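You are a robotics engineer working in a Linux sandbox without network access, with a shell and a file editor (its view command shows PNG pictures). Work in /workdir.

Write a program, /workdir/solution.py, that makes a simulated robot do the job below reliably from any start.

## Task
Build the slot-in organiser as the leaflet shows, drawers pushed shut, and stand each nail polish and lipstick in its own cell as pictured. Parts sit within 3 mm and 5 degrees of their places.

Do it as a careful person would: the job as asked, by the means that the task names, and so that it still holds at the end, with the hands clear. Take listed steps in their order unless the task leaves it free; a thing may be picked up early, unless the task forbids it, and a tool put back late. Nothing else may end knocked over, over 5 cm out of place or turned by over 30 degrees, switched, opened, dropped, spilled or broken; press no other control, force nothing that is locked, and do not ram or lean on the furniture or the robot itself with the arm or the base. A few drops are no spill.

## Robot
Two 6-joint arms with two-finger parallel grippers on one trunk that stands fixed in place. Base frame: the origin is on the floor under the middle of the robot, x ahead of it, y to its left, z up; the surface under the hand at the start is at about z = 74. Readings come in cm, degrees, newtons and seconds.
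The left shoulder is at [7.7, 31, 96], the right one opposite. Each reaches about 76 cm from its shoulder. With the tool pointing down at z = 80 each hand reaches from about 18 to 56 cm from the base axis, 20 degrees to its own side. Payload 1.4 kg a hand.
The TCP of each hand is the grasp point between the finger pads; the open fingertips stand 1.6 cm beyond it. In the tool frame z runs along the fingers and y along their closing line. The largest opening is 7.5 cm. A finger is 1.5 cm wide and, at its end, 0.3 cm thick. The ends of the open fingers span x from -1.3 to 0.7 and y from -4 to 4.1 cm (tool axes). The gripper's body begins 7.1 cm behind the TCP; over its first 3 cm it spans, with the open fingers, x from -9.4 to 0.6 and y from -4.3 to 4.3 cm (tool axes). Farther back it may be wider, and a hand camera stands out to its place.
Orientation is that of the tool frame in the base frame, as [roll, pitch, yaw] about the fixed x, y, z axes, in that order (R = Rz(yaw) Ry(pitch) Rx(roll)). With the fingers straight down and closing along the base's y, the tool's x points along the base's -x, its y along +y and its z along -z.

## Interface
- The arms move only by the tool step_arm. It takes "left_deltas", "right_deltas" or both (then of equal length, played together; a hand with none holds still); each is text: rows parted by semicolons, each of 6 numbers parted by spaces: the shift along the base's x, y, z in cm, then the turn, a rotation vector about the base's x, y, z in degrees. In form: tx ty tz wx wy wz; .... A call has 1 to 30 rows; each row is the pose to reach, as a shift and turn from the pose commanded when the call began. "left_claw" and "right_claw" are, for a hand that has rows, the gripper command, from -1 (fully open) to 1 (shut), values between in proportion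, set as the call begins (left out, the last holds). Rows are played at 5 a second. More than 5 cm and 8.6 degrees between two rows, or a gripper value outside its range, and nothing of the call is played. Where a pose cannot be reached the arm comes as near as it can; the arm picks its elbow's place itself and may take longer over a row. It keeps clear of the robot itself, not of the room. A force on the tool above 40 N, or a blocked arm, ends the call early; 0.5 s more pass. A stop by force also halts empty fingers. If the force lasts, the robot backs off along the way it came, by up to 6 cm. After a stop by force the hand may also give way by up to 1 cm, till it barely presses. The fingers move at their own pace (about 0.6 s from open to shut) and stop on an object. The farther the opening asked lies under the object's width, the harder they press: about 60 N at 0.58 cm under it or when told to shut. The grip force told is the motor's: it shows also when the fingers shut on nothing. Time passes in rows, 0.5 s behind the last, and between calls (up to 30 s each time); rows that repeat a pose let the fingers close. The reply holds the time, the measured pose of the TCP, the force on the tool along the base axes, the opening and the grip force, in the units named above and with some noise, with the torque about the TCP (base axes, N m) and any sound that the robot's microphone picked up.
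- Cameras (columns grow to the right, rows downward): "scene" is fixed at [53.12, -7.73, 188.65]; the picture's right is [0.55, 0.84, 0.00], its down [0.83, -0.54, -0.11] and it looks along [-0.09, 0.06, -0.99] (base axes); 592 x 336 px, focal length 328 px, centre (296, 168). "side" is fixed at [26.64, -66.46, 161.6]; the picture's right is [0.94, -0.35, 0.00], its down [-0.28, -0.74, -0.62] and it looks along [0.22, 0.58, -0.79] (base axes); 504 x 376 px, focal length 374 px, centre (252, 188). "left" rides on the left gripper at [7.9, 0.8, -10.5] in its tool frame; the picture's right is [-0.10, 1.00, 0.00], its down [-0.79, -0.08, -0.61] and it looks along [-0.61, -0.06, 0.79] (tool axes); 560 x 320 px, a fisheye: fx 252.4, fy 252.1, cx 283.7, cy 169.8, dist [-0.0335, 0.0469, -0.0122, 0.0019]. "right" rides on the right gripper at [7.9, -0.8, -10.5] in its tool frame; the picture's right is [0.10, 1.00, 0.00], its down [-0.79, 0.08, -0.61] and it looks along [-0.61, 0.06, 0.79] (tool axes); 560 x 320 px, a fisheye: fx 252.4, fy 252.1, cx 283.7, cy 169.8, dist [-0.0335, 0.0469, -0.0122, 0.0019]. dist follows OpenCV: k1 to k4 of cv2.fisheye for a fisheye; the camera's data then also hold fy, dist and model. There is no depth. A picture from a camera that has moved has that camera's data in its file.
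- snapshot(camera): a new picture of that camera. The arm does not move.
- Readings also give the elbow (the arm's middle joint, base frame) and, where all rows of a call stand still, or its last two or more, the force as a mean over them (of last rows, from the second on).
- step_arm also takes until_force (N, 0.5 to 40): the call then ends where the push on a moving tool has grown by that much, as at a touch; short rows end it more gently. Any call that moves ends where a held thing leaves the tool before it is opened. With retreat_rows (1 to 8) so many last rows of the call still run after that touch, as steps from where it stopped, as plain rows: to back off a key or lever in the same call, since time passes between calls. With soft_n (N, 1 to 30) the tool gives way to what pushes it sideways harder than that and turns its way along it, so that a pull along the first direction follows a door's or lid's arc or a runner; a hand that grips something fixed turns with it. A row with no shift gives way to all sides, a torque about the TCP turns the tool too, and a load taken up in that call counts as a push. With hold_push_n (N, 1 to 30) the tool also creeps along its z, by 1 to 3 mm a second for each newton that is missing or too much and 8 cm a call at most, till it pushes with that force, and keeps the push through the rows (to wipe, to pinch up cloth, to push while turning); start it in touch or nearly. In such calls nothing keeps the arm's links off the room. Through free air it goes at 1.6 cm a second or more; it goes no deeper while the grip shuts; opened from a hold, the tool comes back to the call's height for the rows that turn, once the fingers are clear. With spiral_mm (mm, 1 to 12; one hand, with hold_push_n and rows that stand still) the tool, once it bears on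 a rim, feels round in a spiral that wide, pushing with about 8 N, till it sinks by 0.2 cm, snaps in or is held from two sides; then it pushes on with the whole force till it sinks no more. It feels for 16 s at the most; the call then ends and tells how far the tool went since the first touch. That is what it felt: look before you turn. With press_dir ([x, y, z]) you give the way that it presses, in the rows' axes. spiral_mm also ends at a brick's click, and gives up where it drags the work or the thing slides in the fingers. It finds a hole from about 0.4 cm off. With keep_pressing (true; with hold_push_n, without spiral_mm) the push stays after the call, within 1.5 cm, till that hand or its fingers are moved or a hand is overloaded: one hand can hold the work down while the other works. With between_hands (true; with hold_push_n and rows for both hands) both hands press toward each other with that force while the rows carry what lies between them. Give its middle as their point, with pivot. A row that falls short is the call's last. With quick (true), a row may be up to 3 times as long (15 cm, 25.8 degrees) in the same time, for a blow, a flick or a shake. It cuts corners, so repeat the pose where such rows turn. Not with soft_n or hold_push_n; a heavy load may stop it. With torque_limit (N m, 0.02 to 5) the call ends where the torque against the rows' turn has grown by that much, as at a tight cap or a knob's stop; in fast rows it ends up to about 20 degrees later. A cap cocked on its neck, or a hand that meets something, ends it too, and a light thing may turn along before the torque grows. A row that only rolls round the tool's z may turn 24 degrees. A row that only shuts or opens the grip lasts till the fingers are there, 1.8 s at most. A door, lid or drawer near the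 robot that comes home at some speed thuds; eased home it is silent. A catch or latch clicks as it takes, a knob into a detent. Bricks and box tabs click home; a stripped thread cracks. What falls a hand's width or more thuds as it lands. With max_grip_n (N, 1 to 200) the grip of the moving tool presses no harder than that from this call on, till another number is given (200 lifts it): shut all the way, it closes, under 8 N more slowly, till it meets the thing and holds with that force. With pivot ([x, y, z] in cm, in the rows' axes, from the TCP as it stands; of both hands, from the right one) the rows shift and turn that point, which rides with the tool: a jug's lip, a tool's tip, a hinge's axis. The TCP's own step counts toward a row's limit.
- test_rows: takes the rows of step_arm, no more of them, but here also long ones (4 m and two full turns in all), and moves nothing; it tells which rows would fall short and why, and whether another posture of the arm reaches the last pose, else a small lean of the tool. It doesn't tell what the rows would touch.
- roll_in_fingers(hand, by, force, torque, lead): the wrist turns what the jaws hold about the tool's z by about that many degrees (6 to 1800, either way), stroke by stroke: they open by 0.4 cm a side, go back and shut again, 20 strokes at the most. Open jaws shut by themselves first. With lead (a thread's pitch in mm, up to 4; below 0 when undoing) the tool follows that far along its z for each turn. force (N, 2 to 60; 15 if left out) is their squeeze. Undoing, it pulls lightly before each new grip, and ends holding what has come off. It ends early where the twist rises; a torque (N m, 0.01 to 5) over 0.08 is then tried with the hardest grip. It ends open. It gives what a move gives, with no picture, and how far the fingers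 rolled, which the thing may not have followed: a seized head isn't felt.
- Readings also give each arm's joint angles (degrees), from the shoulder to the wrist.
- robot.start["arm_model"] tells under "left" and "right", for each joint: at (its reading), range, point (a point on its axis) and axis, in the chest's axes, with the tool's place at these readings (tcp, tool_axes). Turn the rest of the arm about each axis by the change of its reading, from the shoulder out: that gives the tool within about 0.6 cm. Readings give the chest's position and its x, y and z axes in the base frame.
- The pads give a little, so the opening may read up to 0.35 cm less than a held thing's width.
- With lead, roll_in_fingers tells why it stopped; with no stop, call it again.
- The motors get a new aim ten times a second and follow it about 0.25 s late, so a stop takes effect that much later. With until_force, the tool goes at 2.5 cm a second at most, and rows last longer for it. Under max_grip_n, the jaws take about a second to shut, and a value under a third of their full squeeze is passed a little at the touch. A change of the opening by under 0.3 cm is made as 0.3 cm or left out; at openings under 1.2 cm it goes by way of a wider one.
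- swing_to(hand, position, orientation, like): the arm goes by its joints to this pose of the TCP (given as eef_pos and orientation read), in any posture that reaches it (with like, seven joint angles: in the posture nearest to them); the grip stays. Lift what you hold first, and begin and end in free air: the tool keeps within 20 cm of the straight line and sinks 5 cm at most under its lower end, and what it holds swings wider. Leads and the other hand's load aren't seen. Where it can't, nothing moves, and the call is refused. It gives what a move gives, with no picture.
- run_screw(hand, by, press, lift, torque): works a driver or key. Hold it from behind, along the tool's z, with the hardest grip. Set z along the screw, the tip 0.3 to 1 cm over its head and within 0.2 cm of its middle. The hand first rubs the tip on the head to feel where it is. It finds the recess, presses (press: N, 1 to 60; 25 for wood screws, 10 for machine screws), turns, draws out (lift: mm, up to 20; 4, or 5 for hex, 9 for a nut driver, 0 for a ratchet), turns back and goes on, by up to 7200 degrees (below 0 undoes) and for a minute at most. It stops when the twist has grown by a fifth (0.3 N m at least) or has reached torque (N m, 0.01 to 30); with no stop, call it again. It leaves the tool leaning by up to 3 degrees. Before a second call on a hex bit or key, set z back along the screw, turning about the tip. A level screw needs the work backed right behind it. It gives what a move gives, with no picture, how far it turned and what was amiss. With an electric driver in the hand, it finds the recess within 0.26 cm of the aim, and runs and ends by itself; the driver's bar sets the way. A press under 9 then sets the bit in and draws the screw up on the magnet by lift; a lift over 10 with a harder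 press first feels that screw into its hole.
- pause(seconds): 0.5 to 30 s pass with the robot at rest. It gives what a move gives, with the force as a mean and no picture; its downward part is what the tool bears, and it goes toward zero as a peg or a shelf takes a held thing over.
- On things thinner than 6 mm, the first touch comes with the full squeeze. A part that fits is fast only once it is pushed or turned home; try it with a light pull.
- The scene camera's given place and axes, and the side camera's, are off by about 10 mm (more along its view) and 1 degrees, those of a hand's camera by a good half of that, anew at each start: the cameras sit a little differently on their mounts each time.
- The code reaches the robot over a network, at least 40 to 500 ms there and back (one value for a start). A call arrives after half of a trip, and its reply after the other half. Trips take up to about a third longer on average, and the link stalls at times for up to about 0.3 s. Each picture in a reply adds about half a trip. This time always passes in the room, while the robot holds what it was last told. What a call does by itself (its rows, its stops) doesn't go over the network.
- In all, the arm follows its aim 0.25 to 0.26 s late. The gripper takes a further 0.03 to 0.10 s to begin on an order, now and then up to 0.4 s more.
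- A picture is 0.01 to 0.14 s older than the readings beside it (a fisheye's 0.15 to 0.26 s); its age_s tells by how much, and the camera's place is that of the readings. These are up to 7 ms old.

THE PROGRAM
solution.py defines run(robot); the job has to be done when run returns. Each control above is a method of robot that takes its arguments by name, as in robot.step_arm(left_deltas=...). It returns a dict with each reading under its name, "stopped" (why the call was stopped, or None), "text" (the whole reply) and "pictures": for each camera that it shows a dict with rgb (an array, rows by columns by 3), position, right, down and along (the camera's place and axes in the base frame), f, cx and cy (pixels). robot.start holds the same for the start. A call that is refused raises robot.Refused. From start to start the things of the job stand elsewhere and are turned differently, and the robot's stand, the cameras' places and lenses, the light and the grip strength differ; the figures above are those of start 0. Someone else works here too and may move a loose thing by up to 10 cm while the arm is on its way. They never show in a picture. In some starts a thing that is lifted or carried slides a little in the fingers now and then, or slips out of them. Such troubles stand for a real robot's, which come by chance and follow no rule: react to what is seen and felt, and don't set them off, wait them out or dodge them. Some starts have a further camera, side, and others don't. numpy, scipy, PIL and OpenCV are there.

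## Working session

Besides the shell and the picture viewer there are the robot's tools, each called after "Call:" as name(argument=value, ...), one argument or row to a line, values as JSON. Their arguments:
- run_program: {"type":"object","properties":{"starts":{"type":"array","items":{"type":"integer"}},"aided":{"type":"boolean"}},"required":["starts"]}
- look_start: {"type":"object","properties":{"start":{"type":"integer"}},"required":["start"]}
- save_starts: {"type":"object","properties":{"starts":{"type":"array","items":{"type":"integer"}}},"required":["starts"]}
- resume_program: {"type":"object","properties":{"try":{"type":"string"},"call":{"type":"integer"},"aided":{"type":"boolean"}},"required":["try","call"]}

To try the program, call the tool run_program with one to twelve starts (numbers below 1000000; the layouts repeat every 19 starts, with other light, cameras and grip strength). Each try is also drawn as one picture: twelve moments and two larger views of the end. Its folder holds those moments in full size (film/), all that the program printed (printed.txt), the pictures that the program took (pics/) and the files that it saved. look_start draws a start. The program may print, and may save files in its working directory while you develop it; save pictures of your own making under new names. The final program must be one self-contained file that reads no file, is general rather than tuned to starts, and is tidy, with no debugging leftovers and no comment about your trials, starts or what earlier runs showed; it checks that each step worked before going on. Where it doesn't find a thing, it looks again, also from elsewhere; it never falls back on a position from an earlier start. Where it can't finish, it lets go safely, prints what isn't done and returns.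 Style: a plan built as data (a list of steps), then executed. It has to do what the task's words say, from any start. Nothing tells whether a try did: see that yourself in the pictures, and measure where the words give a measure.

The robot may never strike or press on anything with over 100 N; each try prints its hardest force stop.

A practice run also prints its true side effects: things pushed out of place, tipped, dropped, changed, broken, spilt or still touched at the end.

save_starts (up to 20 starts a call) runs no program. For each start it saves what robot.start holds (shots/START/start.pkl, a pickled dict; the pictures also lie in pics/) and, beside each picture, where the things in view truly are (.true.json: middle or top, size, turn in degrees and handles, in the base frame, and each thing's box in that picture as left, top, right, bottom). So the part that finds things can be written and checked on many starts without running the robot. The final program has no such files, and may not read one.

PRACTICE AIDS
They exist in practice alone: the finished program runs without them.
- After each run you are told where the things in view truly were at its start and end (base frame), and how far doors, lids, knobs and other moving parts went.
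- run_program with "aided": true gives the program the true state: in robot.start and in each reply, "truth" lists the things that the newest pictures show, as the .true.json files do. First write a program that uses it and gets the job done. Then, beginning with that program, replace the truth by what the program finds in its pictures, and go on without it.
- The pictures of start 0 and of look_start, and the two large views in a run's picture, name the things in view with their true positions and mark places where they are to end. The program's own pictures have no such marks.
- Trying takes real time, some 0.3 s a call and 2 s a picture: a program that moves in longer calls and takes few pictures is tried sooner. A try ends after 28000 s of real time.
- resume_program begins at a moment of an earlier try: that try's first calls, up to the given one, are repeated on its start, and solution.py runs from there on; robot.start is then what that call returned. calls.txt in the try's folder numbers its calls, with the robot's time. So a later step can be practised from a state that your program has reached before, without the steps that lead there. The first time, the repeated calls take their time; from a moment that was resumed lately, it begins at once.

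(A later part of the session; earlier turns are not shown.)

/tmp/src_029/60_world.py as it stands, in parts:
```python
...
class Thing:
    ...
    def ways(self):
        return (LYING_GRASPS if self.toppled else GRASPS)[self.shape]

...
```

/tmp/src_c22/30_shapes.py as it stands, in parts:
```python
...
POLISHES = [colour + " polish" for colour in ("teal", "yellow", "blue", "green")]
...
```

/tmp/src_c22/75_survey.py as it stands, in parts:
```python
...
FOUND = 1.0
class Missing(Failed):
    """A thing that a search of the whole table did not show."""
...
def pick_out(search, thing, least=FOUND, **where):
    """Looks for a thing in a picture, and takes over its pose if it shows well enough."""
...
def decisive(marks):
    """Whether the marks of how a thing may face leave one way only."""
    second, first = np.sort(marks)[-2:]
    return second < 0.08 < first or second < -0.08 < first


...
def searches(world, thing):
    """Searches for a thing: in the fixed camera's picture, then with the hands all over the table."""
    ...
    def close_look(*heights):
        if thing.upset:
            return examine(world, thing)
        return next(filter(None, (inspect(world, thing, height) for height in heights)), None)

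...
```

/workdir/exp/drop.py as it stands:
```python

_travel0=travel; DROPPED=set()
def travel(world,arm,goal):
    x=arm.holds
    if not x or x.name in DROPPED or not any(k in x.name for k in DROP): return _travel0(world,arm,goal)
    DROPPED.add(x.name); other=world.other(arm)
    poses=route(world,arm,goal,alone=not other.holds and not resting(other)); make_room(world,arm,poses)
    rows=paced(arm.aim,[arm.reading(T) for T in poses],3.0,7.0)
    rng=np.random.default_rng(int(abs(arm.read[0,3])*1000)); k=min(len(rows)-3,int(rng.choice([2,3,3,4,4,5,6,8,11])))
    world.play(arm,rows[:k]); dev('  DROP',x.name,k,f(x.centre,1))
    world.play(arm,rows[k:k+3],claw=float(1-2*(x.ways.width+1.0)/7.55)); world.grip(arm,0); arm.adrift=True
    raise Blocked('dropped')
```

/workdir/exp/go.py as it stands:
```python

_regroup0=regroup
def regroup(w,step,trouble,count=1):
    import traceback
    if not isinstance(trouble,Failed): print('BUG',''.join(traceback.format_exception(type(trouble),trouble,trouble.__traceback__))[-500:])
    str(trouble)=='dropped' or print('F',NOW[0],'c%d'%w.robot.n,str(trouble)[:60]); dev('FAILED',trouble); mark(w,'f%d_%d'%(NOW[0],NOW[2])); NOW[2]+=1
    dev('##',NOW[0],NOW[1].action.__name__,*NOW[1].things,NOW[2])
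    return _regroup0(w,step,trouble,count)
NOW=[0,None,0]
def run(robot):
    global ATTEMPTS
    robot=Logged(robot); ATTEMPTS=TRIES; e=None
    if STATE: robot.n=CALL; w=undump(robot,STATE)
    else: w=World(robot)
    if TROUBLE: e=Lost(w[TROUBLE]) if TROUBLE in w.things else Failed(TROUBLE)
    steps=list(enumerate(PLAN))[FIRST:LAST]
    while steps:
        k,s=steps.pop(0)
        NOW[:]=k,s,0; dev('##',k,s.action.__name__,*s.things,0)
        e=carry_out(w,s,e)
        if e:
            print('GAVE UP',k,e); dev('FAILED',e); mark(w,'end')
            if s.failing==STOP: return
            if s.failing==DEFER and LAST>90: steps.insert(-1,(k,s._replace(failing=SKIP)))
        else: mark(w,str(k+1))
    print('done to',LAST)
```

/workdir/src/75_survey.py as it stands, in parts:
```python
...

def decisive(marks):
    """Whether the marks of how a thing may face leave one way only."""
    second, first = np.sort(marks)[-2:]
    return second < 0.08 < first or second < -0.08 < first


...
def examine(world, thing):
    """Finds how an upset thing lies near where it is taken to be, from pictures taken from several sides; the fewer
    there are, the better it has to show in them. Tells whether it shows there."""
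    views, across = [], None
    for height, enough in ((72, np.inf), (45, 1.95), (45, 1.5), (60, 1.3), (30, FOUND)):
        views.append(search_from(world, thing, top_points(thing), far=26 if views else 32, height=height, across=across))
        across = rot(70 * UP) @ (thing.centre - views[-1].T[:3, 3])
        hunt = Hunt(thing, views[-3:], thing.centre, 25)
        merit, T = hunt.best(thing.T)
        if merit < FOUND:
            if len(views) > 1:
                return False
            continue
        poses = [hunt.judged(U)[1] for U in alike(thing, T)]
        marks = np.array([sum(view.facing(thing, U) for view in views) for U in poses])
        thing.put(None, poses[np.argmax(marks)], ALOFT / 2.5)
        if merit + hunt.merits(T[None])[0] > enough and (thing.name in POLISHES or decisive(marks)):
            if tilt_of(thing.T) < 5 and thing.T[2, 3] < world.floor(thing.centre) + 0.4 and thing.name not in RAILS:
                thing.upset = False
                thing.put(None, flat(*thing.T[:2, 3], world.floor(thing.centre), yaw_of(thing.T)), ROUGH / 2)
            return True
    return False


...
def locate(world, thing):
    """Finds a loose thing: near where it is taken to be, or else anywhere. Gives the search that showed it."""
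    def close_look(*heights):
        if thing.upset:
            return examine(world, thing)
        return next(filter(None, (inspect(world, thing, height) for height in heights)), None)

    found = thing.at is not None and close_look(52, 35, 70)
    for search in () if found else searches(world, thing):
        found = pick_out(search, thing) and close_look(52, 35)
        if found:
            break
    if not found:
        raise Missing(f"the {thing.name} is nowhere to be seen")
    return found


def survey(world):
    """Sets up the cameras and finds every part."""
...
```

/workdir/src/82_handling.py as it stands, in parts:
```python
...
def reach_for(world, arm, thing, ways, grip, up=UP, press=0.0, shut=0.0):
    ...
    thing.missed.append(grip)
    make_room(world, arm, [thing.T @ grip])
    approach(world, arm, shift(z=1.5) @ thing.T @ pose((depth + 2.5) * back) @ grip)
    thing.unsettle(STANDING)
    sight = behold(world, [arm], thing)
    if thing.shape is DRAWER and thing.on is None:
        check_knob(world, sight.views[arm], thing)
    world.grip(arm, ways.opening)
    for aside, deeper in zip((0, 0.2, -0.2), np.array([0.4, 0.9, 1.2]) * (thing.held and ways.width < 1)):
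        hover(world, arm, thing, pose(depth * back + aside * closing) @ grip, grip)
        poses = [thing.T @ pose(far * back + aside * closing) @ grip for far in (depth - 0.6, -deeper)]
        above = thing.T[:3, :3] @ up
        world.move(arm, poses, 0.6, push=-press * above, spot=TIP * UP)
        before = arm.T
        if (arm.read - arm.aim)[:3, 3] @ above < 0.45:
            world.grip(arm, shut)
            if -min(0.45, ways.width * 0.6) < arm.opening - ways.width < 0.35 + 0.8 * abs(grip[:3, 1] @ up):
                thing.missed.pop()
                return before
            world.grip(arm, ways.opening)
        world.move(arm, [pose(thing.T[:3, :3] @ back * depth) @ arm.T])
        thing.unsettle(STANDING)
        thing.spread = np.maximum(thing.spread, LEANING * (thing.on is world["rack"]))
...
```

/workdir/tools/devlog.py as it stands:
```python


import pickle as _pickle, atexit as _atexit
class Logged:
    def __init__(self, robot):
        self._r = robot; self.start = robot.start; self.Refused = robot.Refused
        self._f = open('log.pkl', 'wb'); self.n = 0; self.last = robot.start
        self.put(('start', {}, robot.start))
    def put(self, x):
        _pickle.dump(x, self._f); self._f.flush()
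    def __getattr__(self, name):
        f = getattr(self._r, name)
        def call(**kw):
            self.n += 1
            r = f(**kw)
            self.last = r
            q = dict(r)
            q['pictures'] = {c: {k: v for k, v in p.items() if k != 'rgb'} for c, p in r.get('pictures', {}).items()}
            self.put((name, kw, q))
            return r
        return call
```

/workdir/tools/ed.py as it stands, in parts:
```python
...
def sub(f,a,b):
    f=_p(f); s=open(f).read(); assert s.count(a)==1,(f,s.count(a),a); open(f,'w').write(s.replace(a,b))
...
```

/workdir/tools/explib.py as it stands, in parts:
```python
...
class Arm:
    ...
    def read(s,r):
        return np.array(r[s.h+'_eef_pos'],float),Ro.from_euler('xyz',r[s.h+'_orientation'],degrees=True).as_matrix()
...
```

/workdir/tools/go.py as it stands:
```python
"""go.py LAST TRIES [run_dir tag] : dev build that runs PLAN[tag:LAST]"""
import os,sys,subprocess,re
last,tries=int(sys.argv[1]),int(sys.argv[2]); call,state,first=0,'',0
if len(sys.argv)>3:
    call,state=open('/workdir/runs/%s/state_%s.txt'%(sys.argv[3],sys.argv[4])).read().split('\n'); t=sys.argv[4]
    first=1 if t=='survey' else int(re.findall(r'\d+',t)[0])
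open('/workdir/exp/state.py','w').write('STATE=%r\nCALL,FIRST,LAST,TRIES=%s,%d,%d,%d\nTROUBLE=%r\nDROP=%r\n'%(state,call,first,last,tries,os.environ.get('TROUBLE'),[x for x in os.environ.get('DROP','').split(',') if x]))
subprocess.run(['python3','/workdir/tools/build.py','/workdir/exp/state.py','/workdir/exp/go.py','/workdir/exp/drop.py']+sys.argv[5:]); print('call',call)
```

```bash
cd /workdir && sed -n '/^## 13 fit_in/,/^== 14/p' runs/059_start168/dev.txt | cut -c1-170 | grep -v "^    c\|judged\|^  L" | head -70; sed -n '/def facing/,/^    def /p' src/65_find.py; sed -n '/^class Hunt/,$p' src/65_find.py
```

```text
## 13 fit_in long divider 0
  SEIZE left ways 0 cost 4.0 [6.5 0.0 1.8] tool tilt 15
FAILED stopped in row 5 (left hand): the held thing left the tool; the commanded pose is now the measured one
== f13_0 call 321 cpu 57
## 13 fit_in long divider 1
  facing long divider 92 0.40
  facing long divider 92 0.05
  facing long divider 90 0.41
  facing long divider 90 0.05
  facing long divider 90 0.28
  facing long divider 90 0.22
  facing long divider 90 0.51
  facing long divider 90 0.18
  facing long divider 90 0.75
  facing long divider 90 0.88
  facing long divider 90 0.05
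  facing long divider 90 0.01
  facing long divider 90 0.03
  facing long divider 90 0.25
  facing long divider 90 0.79
  facing long divider 90 0.52
  facing long divider 90 0.49
  facing long divider 90 0.09
  facing long divider 90 0.08
  facing long divider 90 0.40
  facing long divider 90 0.34
  facing long divider 90 0.21
  facing long divider 90 0.77
  facing long divider 90 0.22
  facing long divider 90 0.04
  facing long divider 90 0.37
  facing long divider 90 0.00
  facing long divider 90 0.01
  facing long divider 90 0.13
  facing long divider 90 -0.04
  EXAMINED False londiv c[47.5 21.9 76.1] yaw 90 tilt 9
  find long divider 0.60 [30.2 -44.2 77.4] yaw 94 tilt 87
  find long divider 1.18 [28.7 -7.4 80.6] yaw -78 tilt 126
  EXAMINED False londiv c[29.8 -7.7 79.7] yaw -78 tilt 126
  find long divider 0.84 [27.1 -0.5 75.8] yaw 90 tilt 58
  find long divider 1.08 [28.8 48.2 80.2] yaw -101 tilt 124
  EXAMINED False londiv c[30.0 48.4 79.3] yaw -101 tilt 124
  find long divider 0.63 [29.0 45.8 74.9] yaw -90 tilt 63
  find long divider 0.75 [30.5 -1.5 75.9] yaw 95 tilt 60
  find long divider 0.82 [27.8 -1.6 79.0] yaw 95 tilt 121
  find long divider 0.86 [30.4 55.5 76.2] yaw 87 tilt 63
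  find long divider 0.02 [46.3 42.7 75.0] yaw 48 tilt 100
  find long divider 0.39 [26.7 -36.9 76.4] yaw -87 tilt 100
  find long divider 0.53 [28.6 -16.7 74.3] yaw 90 tilt 67
  find long divider 1.24 [30.6 -36.6 76.9] yaw -87 tilt 51
  EXAMINED False londiv c[29.5 -36.5 77.9] yaw -87 tilt 51
  find long divider 0.78 [26.4 -31.0 75.7] yaw -90 tilt 119
  find long divider 0.56 [26.6 -58.0 76.0] yaw -92 tilt 105
  find long divider 1.17 [29.4 -46.2 74.9] yaw -90 tilt 49
  EXAMINED False londiv c[28.3 -46.2 75.9] yaw -90 tilt 49
FAILED the long divider is nowhere to be seen
== f13_1 call 386 cpu 92
## 13 fit_in long divider 2
  EXAMINED False londiv c[28.1 -45.1 75.5] yaw -89 tilt 49
  find long divider 0.67 [27.5 -38.6 78.4] yaw 96 tilt 95
  find long divider 1.05 [38.3 -86.7 78.9] yaw 18 tilt 170
  EXAMINED False londiv c[38.6 -86.5 77.4] yaw 18 tilt 170
  find long divider 1.29 [42.2 -85.4 77.0] yaw 24 tilt 21
  EXAMINED False londiv c[42.0 -85.9 78.4] yaw 24 tilt 21
  find long divider 1.21 [27.3 -13.8 81.1] yaw 87 tilt 126
  EXAMINED False londiv c[28.4 -13.3 80.2] yaw 87 tilt 126
  find long divider 1.15 [29.7 -35.7 75.2] yaw -89 tilt 47
  EXAMINED False londiv c[28.6 -35.6 76.2] yaw -89 tilt 47
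  find long divider 0.47 [29.5 -55.1 75.0] yaw -90 tilt 81
  find long divider 0.61 [29.7 -35.0 75.5] yaw 87 tilt 73
    def facing(self, thing, T):
        """How well the picture agrees that a thing faces as it does at T, by its slots, knob, label, groove, cap or
        band; 0 if these are out of sight."""
        along = np.linspace(-1, 1, 20)[:, None] * (1, 0, 0)
        if thing.name in POLISHES:
            cap = self.sample(thing, T, 0.75 * unit(apply(inv(T), self.T[:3, 3]) * (1, 1, 0)) + (6.3 + along[:, :1]) * UP)
            return 0.0 if cap is None else min(0.0, likeness("dark", cap).mean() - 0.6)
        if thing.name in RAILS:
            return np.mean([2 * mark - 0.12 for mark in self.slotted(thing, T)] or 0.0)
        if isinstance(thing.shape, Round):
            side = 1.12 * unit(apply(inv(T), self.T[:3, 3]) * (1, 1, 0))
            mark, plain = (side + (z + 0.7 * along[:, :1]) * UP for z in (BAND, thing.shape.hull[1, 2] - BAND))
        elif thing.shape is DRAWER:
            mark, plain = 0.4 * along + (0, -4.5, 2.92), 0.5 * along + 2.2 * np.sign(along) + (0, -4.5, 2.92)
        elif thing.shape is DECK:
            mark, plain = 2.6 * along + (0, -4.72, 2.3), 1.5 * along + 5.5 * np.sign(along) + (0, -4.72, 2.3)
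        else:
            mark, plain = (8 * along + (0, y, BASE_TOP + 0.02) for y in (GROOVE_Y, GROOVE_Y + 1.2))
        mark, plain = self.sample(thing, T, mark), self.sample(thing, T, plain)
        if mark is None or plain is None:
            return 0.0
        if isinstance(thing.shape, Round):
            return (np.ptp(mark, axis=0).sum() - np.ptp(plain, axis=0).sum()) / plain.mean(0).sum()
        if thing.shape is DRAWER:
            gold = likeness("wood", mark).mean() - likeness("wood", plain).mean()
            return 0.0 if 0.08 < gold < 0.5 else gold - 0.2
        return 0.85 - np.median(mark[:, 0]) / np.median(plain[:, 0])


class Hunt:
    """The search for a thing that may lie in any way, in some pictures: for the poses at which its figure covers most
    of what has its colour, and little else."""

    def __init__(self, thing, searches, near=None, within=1e3):
class Hunt:
    """The search for a thing that may lie in any way, in some pictures: for the poses at which its figure covers most
    of what has its colour, and little else."""

    def __init__(self, thing, searches, near=None, within=1e3):
        self.thing, self.searches, self.near, self.within = thing, searches, near, within
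        self.middle, self.size = thing.shape.skin.mean(0), np.ptp(thing.shape.skin, axis=0)
        self.images = [(like, ~unknown - like) for like, unknown in (search.colouring(thing) for search in searches)]
        self.random = np.random.default_rng(len(searches))

    def _lowest(self, poses):
        return (self.thing.shape.skin @ poses[:, 2, :3].T).min(0) + poses[:, 2, 3]

    def _strewn(self, search, pixels, count):
        """Poses at random under some pixels, half of them with a face down."""
        angles = self.random.uniform(0, 360, (count, 3))
        angles[:, 1] = self.random.normal(0, 15, count)
        angles[::2, :2] = np.round(angles[::2, :2] / 90) * 90
        poses = np.tile(np.eye(4), (count, 1, 1))
        poses[:, :3, :3] = Rotation.from_euler("xyz", angles, degrees=True).as_matrix()
        poses[:, :3, 3] = -poses[:, :3, :3] @ self.middle
        heights = TABLE + self.random.exponential(1.0, count) - self._lowest(poses)
        poses[:, :3, 3] += search.ground(self.random.choice(pixels, count), heights[:, None])
        return poses

    def _jittered(self, poses, blur, count):
        jitter = blur * self.random.normal(size=(count, 6)) * (self.random.random((count, 6)) < 0.6)
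        steps, levers = np.tile(np.eye(4), (count, 1, 1)), np.sqrt(self.size @ self.size - self.size**2) / 2
        steps[:, :3, :3] = Rotation.from_rotvec(jitter[:, 3:] / levers).as_matrix()
        steps[:, :3, 3] = self.middle - steps[:, :3, :3] @ self.middle + 0.7 * jitter[:, :3]
        return np.vstack([poses, poses[np.arange(count) % len(poses)] @ steps])

    def merits(self, poses, strict=1.0):
        """How well the figure at each pose fits; the stricter, the more its outline counts."""
        shape, total = self.thing.shape, 0
        for search, (like, unlike) in zip(self.searches, self.images):
            total += search.covered(shape, 0, poses, like - (0.3 + strict) * unlike) / np.sort(self.size)[1:].prod()
            for grown, image in ((-0.15, unlike), (0.45, like)) if strict > 0.3 else ():
                total -= 0.6 * strict * search.covered(shape, grown, poses, image) / self.size.sum()
        height = self._lowest(poses) - TABLE
        middles = poses[:, :2, :3] @ self.middle + poses[:, :2, 3]
        far = 0 if self.near is None else np.linalg.norm(middles - self.near[:2], axis=1)
        return total / len(self.searches) - ramp(height, 0, -2) - 0.2 * ramp(height, 1.3, 9) - ramp(far / self.within, 0.5, 2)

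    def _leaders(self, poses, strict, count):
        """The best poses that differ from each other."""
        R, marks, chosen = poses[:, :3, :3], self.merits(poses, strict), []
        bulk = ((R * self.size**2) @ R.swapaxes(1, 2)).reshape(-1, 9) / (4 * self.size.max())
        traits = np.c_[R @ self.middle + poses[:, :3, 3], bulk]
        while len(chosen) < count and np.isfinite(marks).any():
            chosen.append(np.argmax(marks))
            marks[np.linalg.norm(traits - traits[chosen[-1]], axis=1) < 1.2] = -np.inf
        return poses[chosen]

    def candidates(self):
        seeds = [(search, search.over_table(like > 0.5)) for search, (like, _) in zip(self.searches, self.images)]
        seeds = [(search, pixels) for search, pixels in seeds if len(pixels)]
        if not seeds:
            return []
        crowd = np.vstack([self._strewn(search, pixels, 5000 // len(seeds)) for search, pixels in seeds])
        for blur, count in zip(np.geomspace(1.5, 0.12, 12), (40, 30, 24, 18, 14, 10, 8, 6, 5, 5, 4, 4)):
            crowd = self._jittered(self._leaders(crowd, min(1.0, 0.4 / blur), count), blur, 1000)
        return self._leaders(crowd, 1.0, 4)

    def judged(self, T):
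        """The merit (2 at best) of a pose after it has been drawn onto the edges, and that pose."""
        last = self.searches[-1]
        T, support = last.fitted(self.thing, T, self.searches[:-1])
        fills, shown = np.transpose([search.filling(self.thing, T) for search in self.searches])
        merit = support + fills @ shown / max(shown.sum(), 0.7) - last.world.implausible(self.thing, T)
        facing = [search.facing(self.thing, T) for search in self.searches if self.thing.name in POLISHES]
        return merit + np.mean(facing or 0), T

    def best(self, *earlier):
        """The best of the poses found and some earlier ones, with its merit, or None."""
        poses = list(self.candidates())
        if self.thing.name in POLISHES + DRAWERS:
            poses += [T @ about(self.middle, (180, 0, 0)) for T in poses]
        found = [self.judged(T) for T in poses + list(earlier)]
        return max(found, key=lambda each: each[0] + self.merits(each[1][None])[0], default=None)
```

```bash
cd /workdir && python3 - <<'EOF'
exec(open('/workdir/tools/ed.py').read())
sub('75_survey','''def decisive(marks):
    """Whether the marks of how a thing may face leave one way only."""
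    second, first = np.sort(marks)[-2:]
    return second < 0.08 < first or second < -0.08 < first
''','''def decisive(marks, lead=np.inf):
    """Whether the marks of how a thing may face leave one way only, or give one way such a lead."""
    second, first = np.sort(marks)[-2:]
    return second < 0.08 < first or second < -0.08 < first or first - second > lead
''')
sub('75_survey','''    for height, enough in ((72, np.inf), (45, 1.95), (45, 1.5), (60, 1.3), (30, FOUND)):
''','''    for height, enough, lead in ((72, np.inf, 2), (45, 1.95, 2), (45, 1.5, 1.2), (60, 1.3, 0.8), (30, FOUND, 0.4)):
''')
sub('75_survey','''(thing.name in POLISHES or decisive(marks)):''','''(thing.name in POLISHES or decisive(marks, lead)):''')
sub('75_survey','''    found = thing.at is not None and close_look(52, 35, 70)
    for search in () if found else searches(world, thing):
        found = pick_out(search, thing) and close_look(52, 35)
        if found:
            break
    if not found:
        raise Missing(f"the {thing.name} is nowhere to be seen")
    return found
''','''    found = thing.at is not None and close_look(52, 35, 70)
    likeliest = thing.at
    for search in () if found else searches(world, thing):
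        found = pick_out(search, thing) and close_look(52, 35)
        if found:
            break
    if not found:
        thing.at = likeliest
        raise Missing(f"the {thing.name} is nowhere to be seen")
    return found
''')
sub('82_handling','''    for aside, deeper in zip((0, 0.2, -0.2), np.array([0.4, 0.9, 1.2]) * (thing.held and ways.width < 1)):
''','''    depths = np.array([0.4, 0.9, 1.2]) * (thing.held and ways.width < 1)
    for aside, deeper, short in zip((0, 0.2, -0.2), depths, (0.45, 0.55, 0.65)):
''')
sub('82_handling','''@ above < 0.45:''','''@ above < short:''')
EOF
grep -n "decisive" src/*.py tools/devkit.py; sed -n '/^## 13 fit_in long divider 2/,/^== 14/p' runs/059_start168/dev.txt | cut -c1-170 | grep -v "^    c\|judged\|^  L" | tail -32; cat src/83_rescue.py
```

```text
src/75_survey.py:52:def decisive(marks, lead=np.inf):
src/75_survey.py:104:        if not decisive(marks):
src/75_survey.py:146:        if merit + hunt.merits(T[None])[0] > enough and (thing.name in POLISHES or decisive(marks, lead)):
  facing long divider 90 0.23
  facing long divider 90 0.21
  facing long divider 90 0.83
  facing long divider 90 0.29
  facing long divider 90 0.07
  facing long divider 90 0.12
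  facing long divider 90 0.02
  facing long divider 90 0.03
  EXAMINED False londiv c[47.7 22.0 76.1] yaw 90 tilt 13
  find long divider 1.53 [45.5 22.3 77.8] yaw -105 tilt 110
  facing long divider 96 0.15
  facing long divider 96 -0.03
  facing long divider 90 -0.08
  facing long divider 90 0.04
  facing long divider 90 0.24
  facing long divider 90 0.06
  facing long divider 90 0.15
  facing long divider 90 0.16
  facing long divider 90 0.81
  facing long divider 90 0.12
  facing long divider 90 -0.11
  facing long divider 90 -0.01
  EXAMINED True londiv c[47.6 22.1 76.1] yaw 90 tilt 9
  SEIZE left ways 0 cost 3.9 [-6.5 0.0 1.8] tool tilt 14
   stroke spot [-0.73 -0.08 2.21] want [-0.75 0.00 2.33] rot [-0.1 6.1 -0.2] want [0.0 6.0 0.0]
   stroke spot [0.68 -0.06 1.86] want [0.15 0.00 1.39] rot [0.1 4.9 -0.2] want [0.0 6.0 0.0]
   stroke spot [0.63 -0.24 1.04] want [0.05 0.00 1.40] rot [-0.4 -0.5 -0.4] want [0.0 0.0 0.0]
   stroke spot [0.23 -0.01 0.04] want [0.00 0.00 0.00] rot [0.0 -0.4 -0.1] want [0.0 0.0 0.0]
   stroke spot [0.10 -0.05 -0.05] want [0.00 0.00 0.00] rot [0.1 -0.2 -0.1] want [0.0 0.0 0.0]
   misfit 0.22 [0.01 0.01 -0.02 0.4 -0.6 0.1]
   misfit 0.06 [0.01 0.01 -0.05 0.4 -0.4 0.1]
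== 14 call 493 cpu 144


# ----------------------------------------------------------------------------------------------
# Taking up what has fallen
# ----------------------------------------------------------------------------------------------

MEETINGS = np.vstack([shift(x, y, z) @ AIMS for x in (35, 43) for y in range(-20, 21, 8) for z in (87, 93, 100)])


def hand_at(T, hold):
    """Balls round the hand as it comes to take a thing that stands at T."""
    grip = T @ hold.take @ hold.ways.taken[hold.index, hold.slant]
    return np.vstack([moved(grip @ shift(z=-back), hand_balls(hold.ways.opening)) for back in (0, 3, 6)])


def awkward(world, thing):
    """Whether a thing has fallen, or stands where it can only be taken as if it had."""
    small = world.small()
    return thing.upset or (thing in small and not choose(world, thing, thing.T, LIFTED, small)
                           and bool(rescues(world, thing, thing.T, small)))


def promising(world, thing, holds):
    """The first of some holds from which a thing can be passed on to a grasp that serves at its place, or else the first."""
    return next((hold for hold in holds[:8] if hold.ways is GRASPS[thing.shape]
                 or shortest_relay(world, thing, hold.arm, hold.ways.held[hold.index], hold.ways.width)), holds[0])


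def take_up(world, thing):
    """Takes up a thing that lies in any way. What hinders that is moved first, or else the thing is drawn out."""
    for _ in range(4):
        holds = rescues(world, thing, thing.T)
        if holds:
            return pick(world, thing, promising(world, thing, holds))
        holds = rescues(world, thing, thing.T, world.small())
        if holds:
            clear(world, hand_at(thing.T, holds[0]), but=[thing])
        else:
            draw_out(world, thing)
    raise Failed(f"the {thing.name} cannot be taken up")


def slides(world, thing):
    """Free ways to slide a thing along and across itself, with one corner at most: the shifts at their steps."""
    along = unit(thing.T[:3, 2 if isinstance(thing.shape, Round) else 0] * (1, 1, 0))
    strides, but = 2.5 * np.array([along, np.cross(UP, along)]), [thing] + world.small()
    least = min(0.0, world.room(thing.T[None], thing.balls, but)[0]) - 0.25

    def onwards(way, stride):
        for _ in range(9):
            way = way + [way[-1] + stride]
            T = pose(way[-1]) @ thing.T
            if world.room(T[None], thing.balls, but)[0] < least or world.on_table(apply(T, thing.middle)) < 6:
                return
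            yield way

    for first, second in (strides, strides[::-1]):
        for way in [*onwards([np.zeros(3)], first), *onwards([np.zeros(3)], -first)]:
            yield from [way, *onwards(way, second), *onwards(way, -second)]


def draw_out(world, thing):
    """Presses the shut fingertips on a thing that lies and slides it to where it can be taken up."""
    top = pose(thing.centre + np.ptp(thing.shape.hull, axis=0).min() / 2 * UP)
    tips = np.array([grasp(top @ shift(z=0.65 * math.sin(lean * RAD)), yaw, side * lean)
                     for yaw in range(0, 360, 30) for lean in (0, 15, 30, 45) for side in (-1, 1)])
    plans = []
    for way in sorted(slides(world, thing), key=len):
        if len(plans) > 12:
            break
        holds = rescues(world, thing, pose(way[-1]) @ thing.T, world.small())
        poses = np.array([pose(at) @ tips for at in way])
        for arm in world.arms if holds else ():
            costs = crowding(world, strain(arm, poses, 2), shift(z=0.5) @ poses, 0.0, [thing] + world.small()).max(0)
            costs += 4 * (1 + tips[:, 2, 2]) + shyness(thing, inv(thing.T) @ tips)
            if np.isfinite(costs.min()):
                plans.append((holds[0].cost + costs.min() + 0.6 * len(way), arm, tips[costs.argmin()], way))
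    if not plans:
        raise Failed(f"the {thing.name} lies out of reach")
    _, arm, T, way = min(plans, key=lambda plan: plan[0])
    swept = np.vstack([moved(T, hand_balls(0.0)), moved(thing.T, thing.balls)])
    clear(world, np.vstack([moved(pose(at), swept) for at in way]), but=[thing])
    at, sinking = inv(thing.T) @ T, min(1.0, top[2, 3] - TABLE - 0.5)
    approach(world, arm, shift(z=5) @ T)
    behold(world, [arm], thing)
    world.grip(arm, 0)
    hover(world, arm, thing, inv(thing.T) @ shift(z=1.5) @ thing.T @ at, at)
    T = thing.T @ at
    world.move(arm, [T], 0.4, push=-4.5 * UP, spot=TIP * UP)
    thing.missed.append(at)
    world.lost.append(thing)
    for k in range(1, len(way)):
        world.move(arm, [pose(way[k] - sinking * k / len(way) * UP) @ T], 0.7, rest=0,
                   push=way[k] - way[k - 1] - 4.5 * UP, spot=TIP * UP)
    world.relax(arm)
    thing.put(None, pose((arm.T - T)[:3, 3]) @ thing.T, FALLEN)
    world.move(arm, [arm.within_reach(shift(z=4) @ arm.T)])
    locate(world, thing)
    world.lost.remove(thing)


def padded(opening):
    """Balls round a hand with half of the room that the robot keeps between its hands."""
    balls = hand_balls(opening)
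    return np.c_[balls[:, :3], balls[:, 3] + np.where(balls[:, 3] > 1.5, 2.75, 1.0)]


def handovers(world, thing, giver, grip, width, final):
    """Ways for the other hand to take over a thing from a grip, the best first; final ones serve at the thing's place,
    or let it be stood on the table."""
    taker, standard, seat, holds = world.other(giver), GRASPS[thing.shape], seat_of(world, thing), []
    first = moved(grip, padded(width + 0.6))
    for ways in [standard] + RESCUES[thing.shape] * (not final):
        grips, second = ways.turns[:, None] @ ways.held, padded(ways.opening)
        second = np.vstack([second, second - (0, 0, 4, 0)])
        gaps = np.array([[gaps_to_balls(moved(T, second), first).min() for T in row] for row in grips])
        take, give = np.full(gaps.shape + ways.slant_costs.shape[1:], np.inf), np.zeros(gaps.shape)
        take[..., take.shape[2] // 2] = np.where(gaps > -0.6, 3 * ramp(gaps, 1.5, -0.6) + shyness(thing, grips), np.inf)
        if final:
            give = crowding(world, giving(taker, ways, seat, courses(thing.shape)), seat @ grips, ways.width + 1.2, [thing])
            give = np.minimum(give, np.inf if thing.name in RAILS else 12)
        holds += few_cheapest(taker, ways, take, give, 3 + 2 * final)
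    return ranked(holds)


def meeting(world, thing, giver, grip, hold):
    """The pose at which a hand offers a thing in some grip to the other, or None."""
    taker, places = hold.arm, MEETINGS @ inv(hold.take @ hold.ways.held[hold.index])
    costs = sum(strain(arm, poses @ shift(z=-back), margin=1.5) for back in (0, 7)
                for arm, poses in ((giver, places @ grip), (taker, MEETINGS)))
    over_base = ramp(np.linalg.norm(MEETINGS[:, :2, 3] - world["base"].centre[:2], axis=1), 16, 8)
    costs += 0.08 * MEETINGS[:, 2, 3] + 2 * over_base + np.random.default_rng(thing.losses).uniform(0, 0.5, len(costs))
    for k in np.argsort(costs)[:min(600, np.isfinite(costs).sum())]:
        a = np.vstack([giver.balls(places[k] @ grip, OPEN / 2), moved(places[k], thing.balls)])
        b = np.vstack([taker.balls(MEETINGS[k] @ shift(z=-back), OPEN) for back in (0, 7)])
        links = min(gaps_to_balls(a[a[:, 3] > 4], b).min(), gaps_to_balls(b[b[:, 3] > 4], a).min())
        if links > 9.5 and world.gaps(np.vstack([a, b])).min() > CLEARANCE:
            return places[k] @ grip
    return None


def relay(world, thing, giver, grip, width, count):
    """The first of so many handovers that end in a final grasp: the new hold and the pose of the offer, or None."""
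    for hold in handovers(world, thing, giver, grip, width, count == 1):
        offer, then = meeting(world, thing, giver, grip, hold), hold.ways.held[hold.index]
        if offer is not None and (count == 1 or relay(world, thing, hold.arm, then, hold.ways.width, count - 1)):
            return hold, offer
    return None


def shortest_relay(world, thing, giver, grip, width):
    return next(filter(None, (relay(world, thing, giver, grip, width, count) for count in (1, 2, 3))), None)


def hand_over(world, thing):
    """Passes a held thing to the other hand; where that leads nowhere, lays it down."""
    giver, width = thing.on, thing.ways.width
    plan = shortest_relay(world, thing, giver, inv(thing.at), width)
    if not plan:
        return park(world, thing)
    hold, offer = plan
    travel(world, giver, offer)
    thing.spread = PINCHED
    behold(world, [giver], thing)
    thing.spread = ALOFT
    world.grip(hold.arm, OPEN)
    try:
        seize(world, thing, hold)
    except Lost:
        thing.missed.append(hold.take @ hold.ways.held[hold.index])
        raise
    giver.holds = None
    world.grip(giver, width + 1.2)
    world.move(giver, [giver.T @ shift(z=-7)], 0.8)
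```

```bash
cd /workdir && (timeout 300 python3 tools/mock.py st/6/s.txt st/13/s.txt | cut -c1-250 &  timeout 300 python3 tools/mock.py st/18/s.txt st/11/s.txt | cut -c1-250; wait); python3 tools/go.py 99 9
```

```text
6 calls 332 pics 214 t 1087 cpu 35 1:site(42,0|-90) pull 13.5 | 2:r:secdra r:bas l:pinlip r:bas r:oralip | 3:l:redlip l:rac
13 calls 349 pics 219 t 1159 cpu 34 1:site(48,-12|-135) pull 15.0 | 2:r:yelpol r:blupol r:bas r:pinlip r:purlip | 3:l:oralip l:rac | 7:r:secdra r:dec
18 calls 325 pics 210 t 1101 cpu 36 1:site(42,-2|-90) pull 15.0 | 2:r:bas r:yelpol r:bas | 3:l:redlip l:oralip l:rac
11 calls 339 pics 215 t 1110 cpu 35 1:site(40,-16|-135) pull 15.0 | 2:r:firdra r:bas r:pinlip r:purlip | 3:r:oralip l:rac | 9:r:firdra r:firdra
3608 lines
call 0
```

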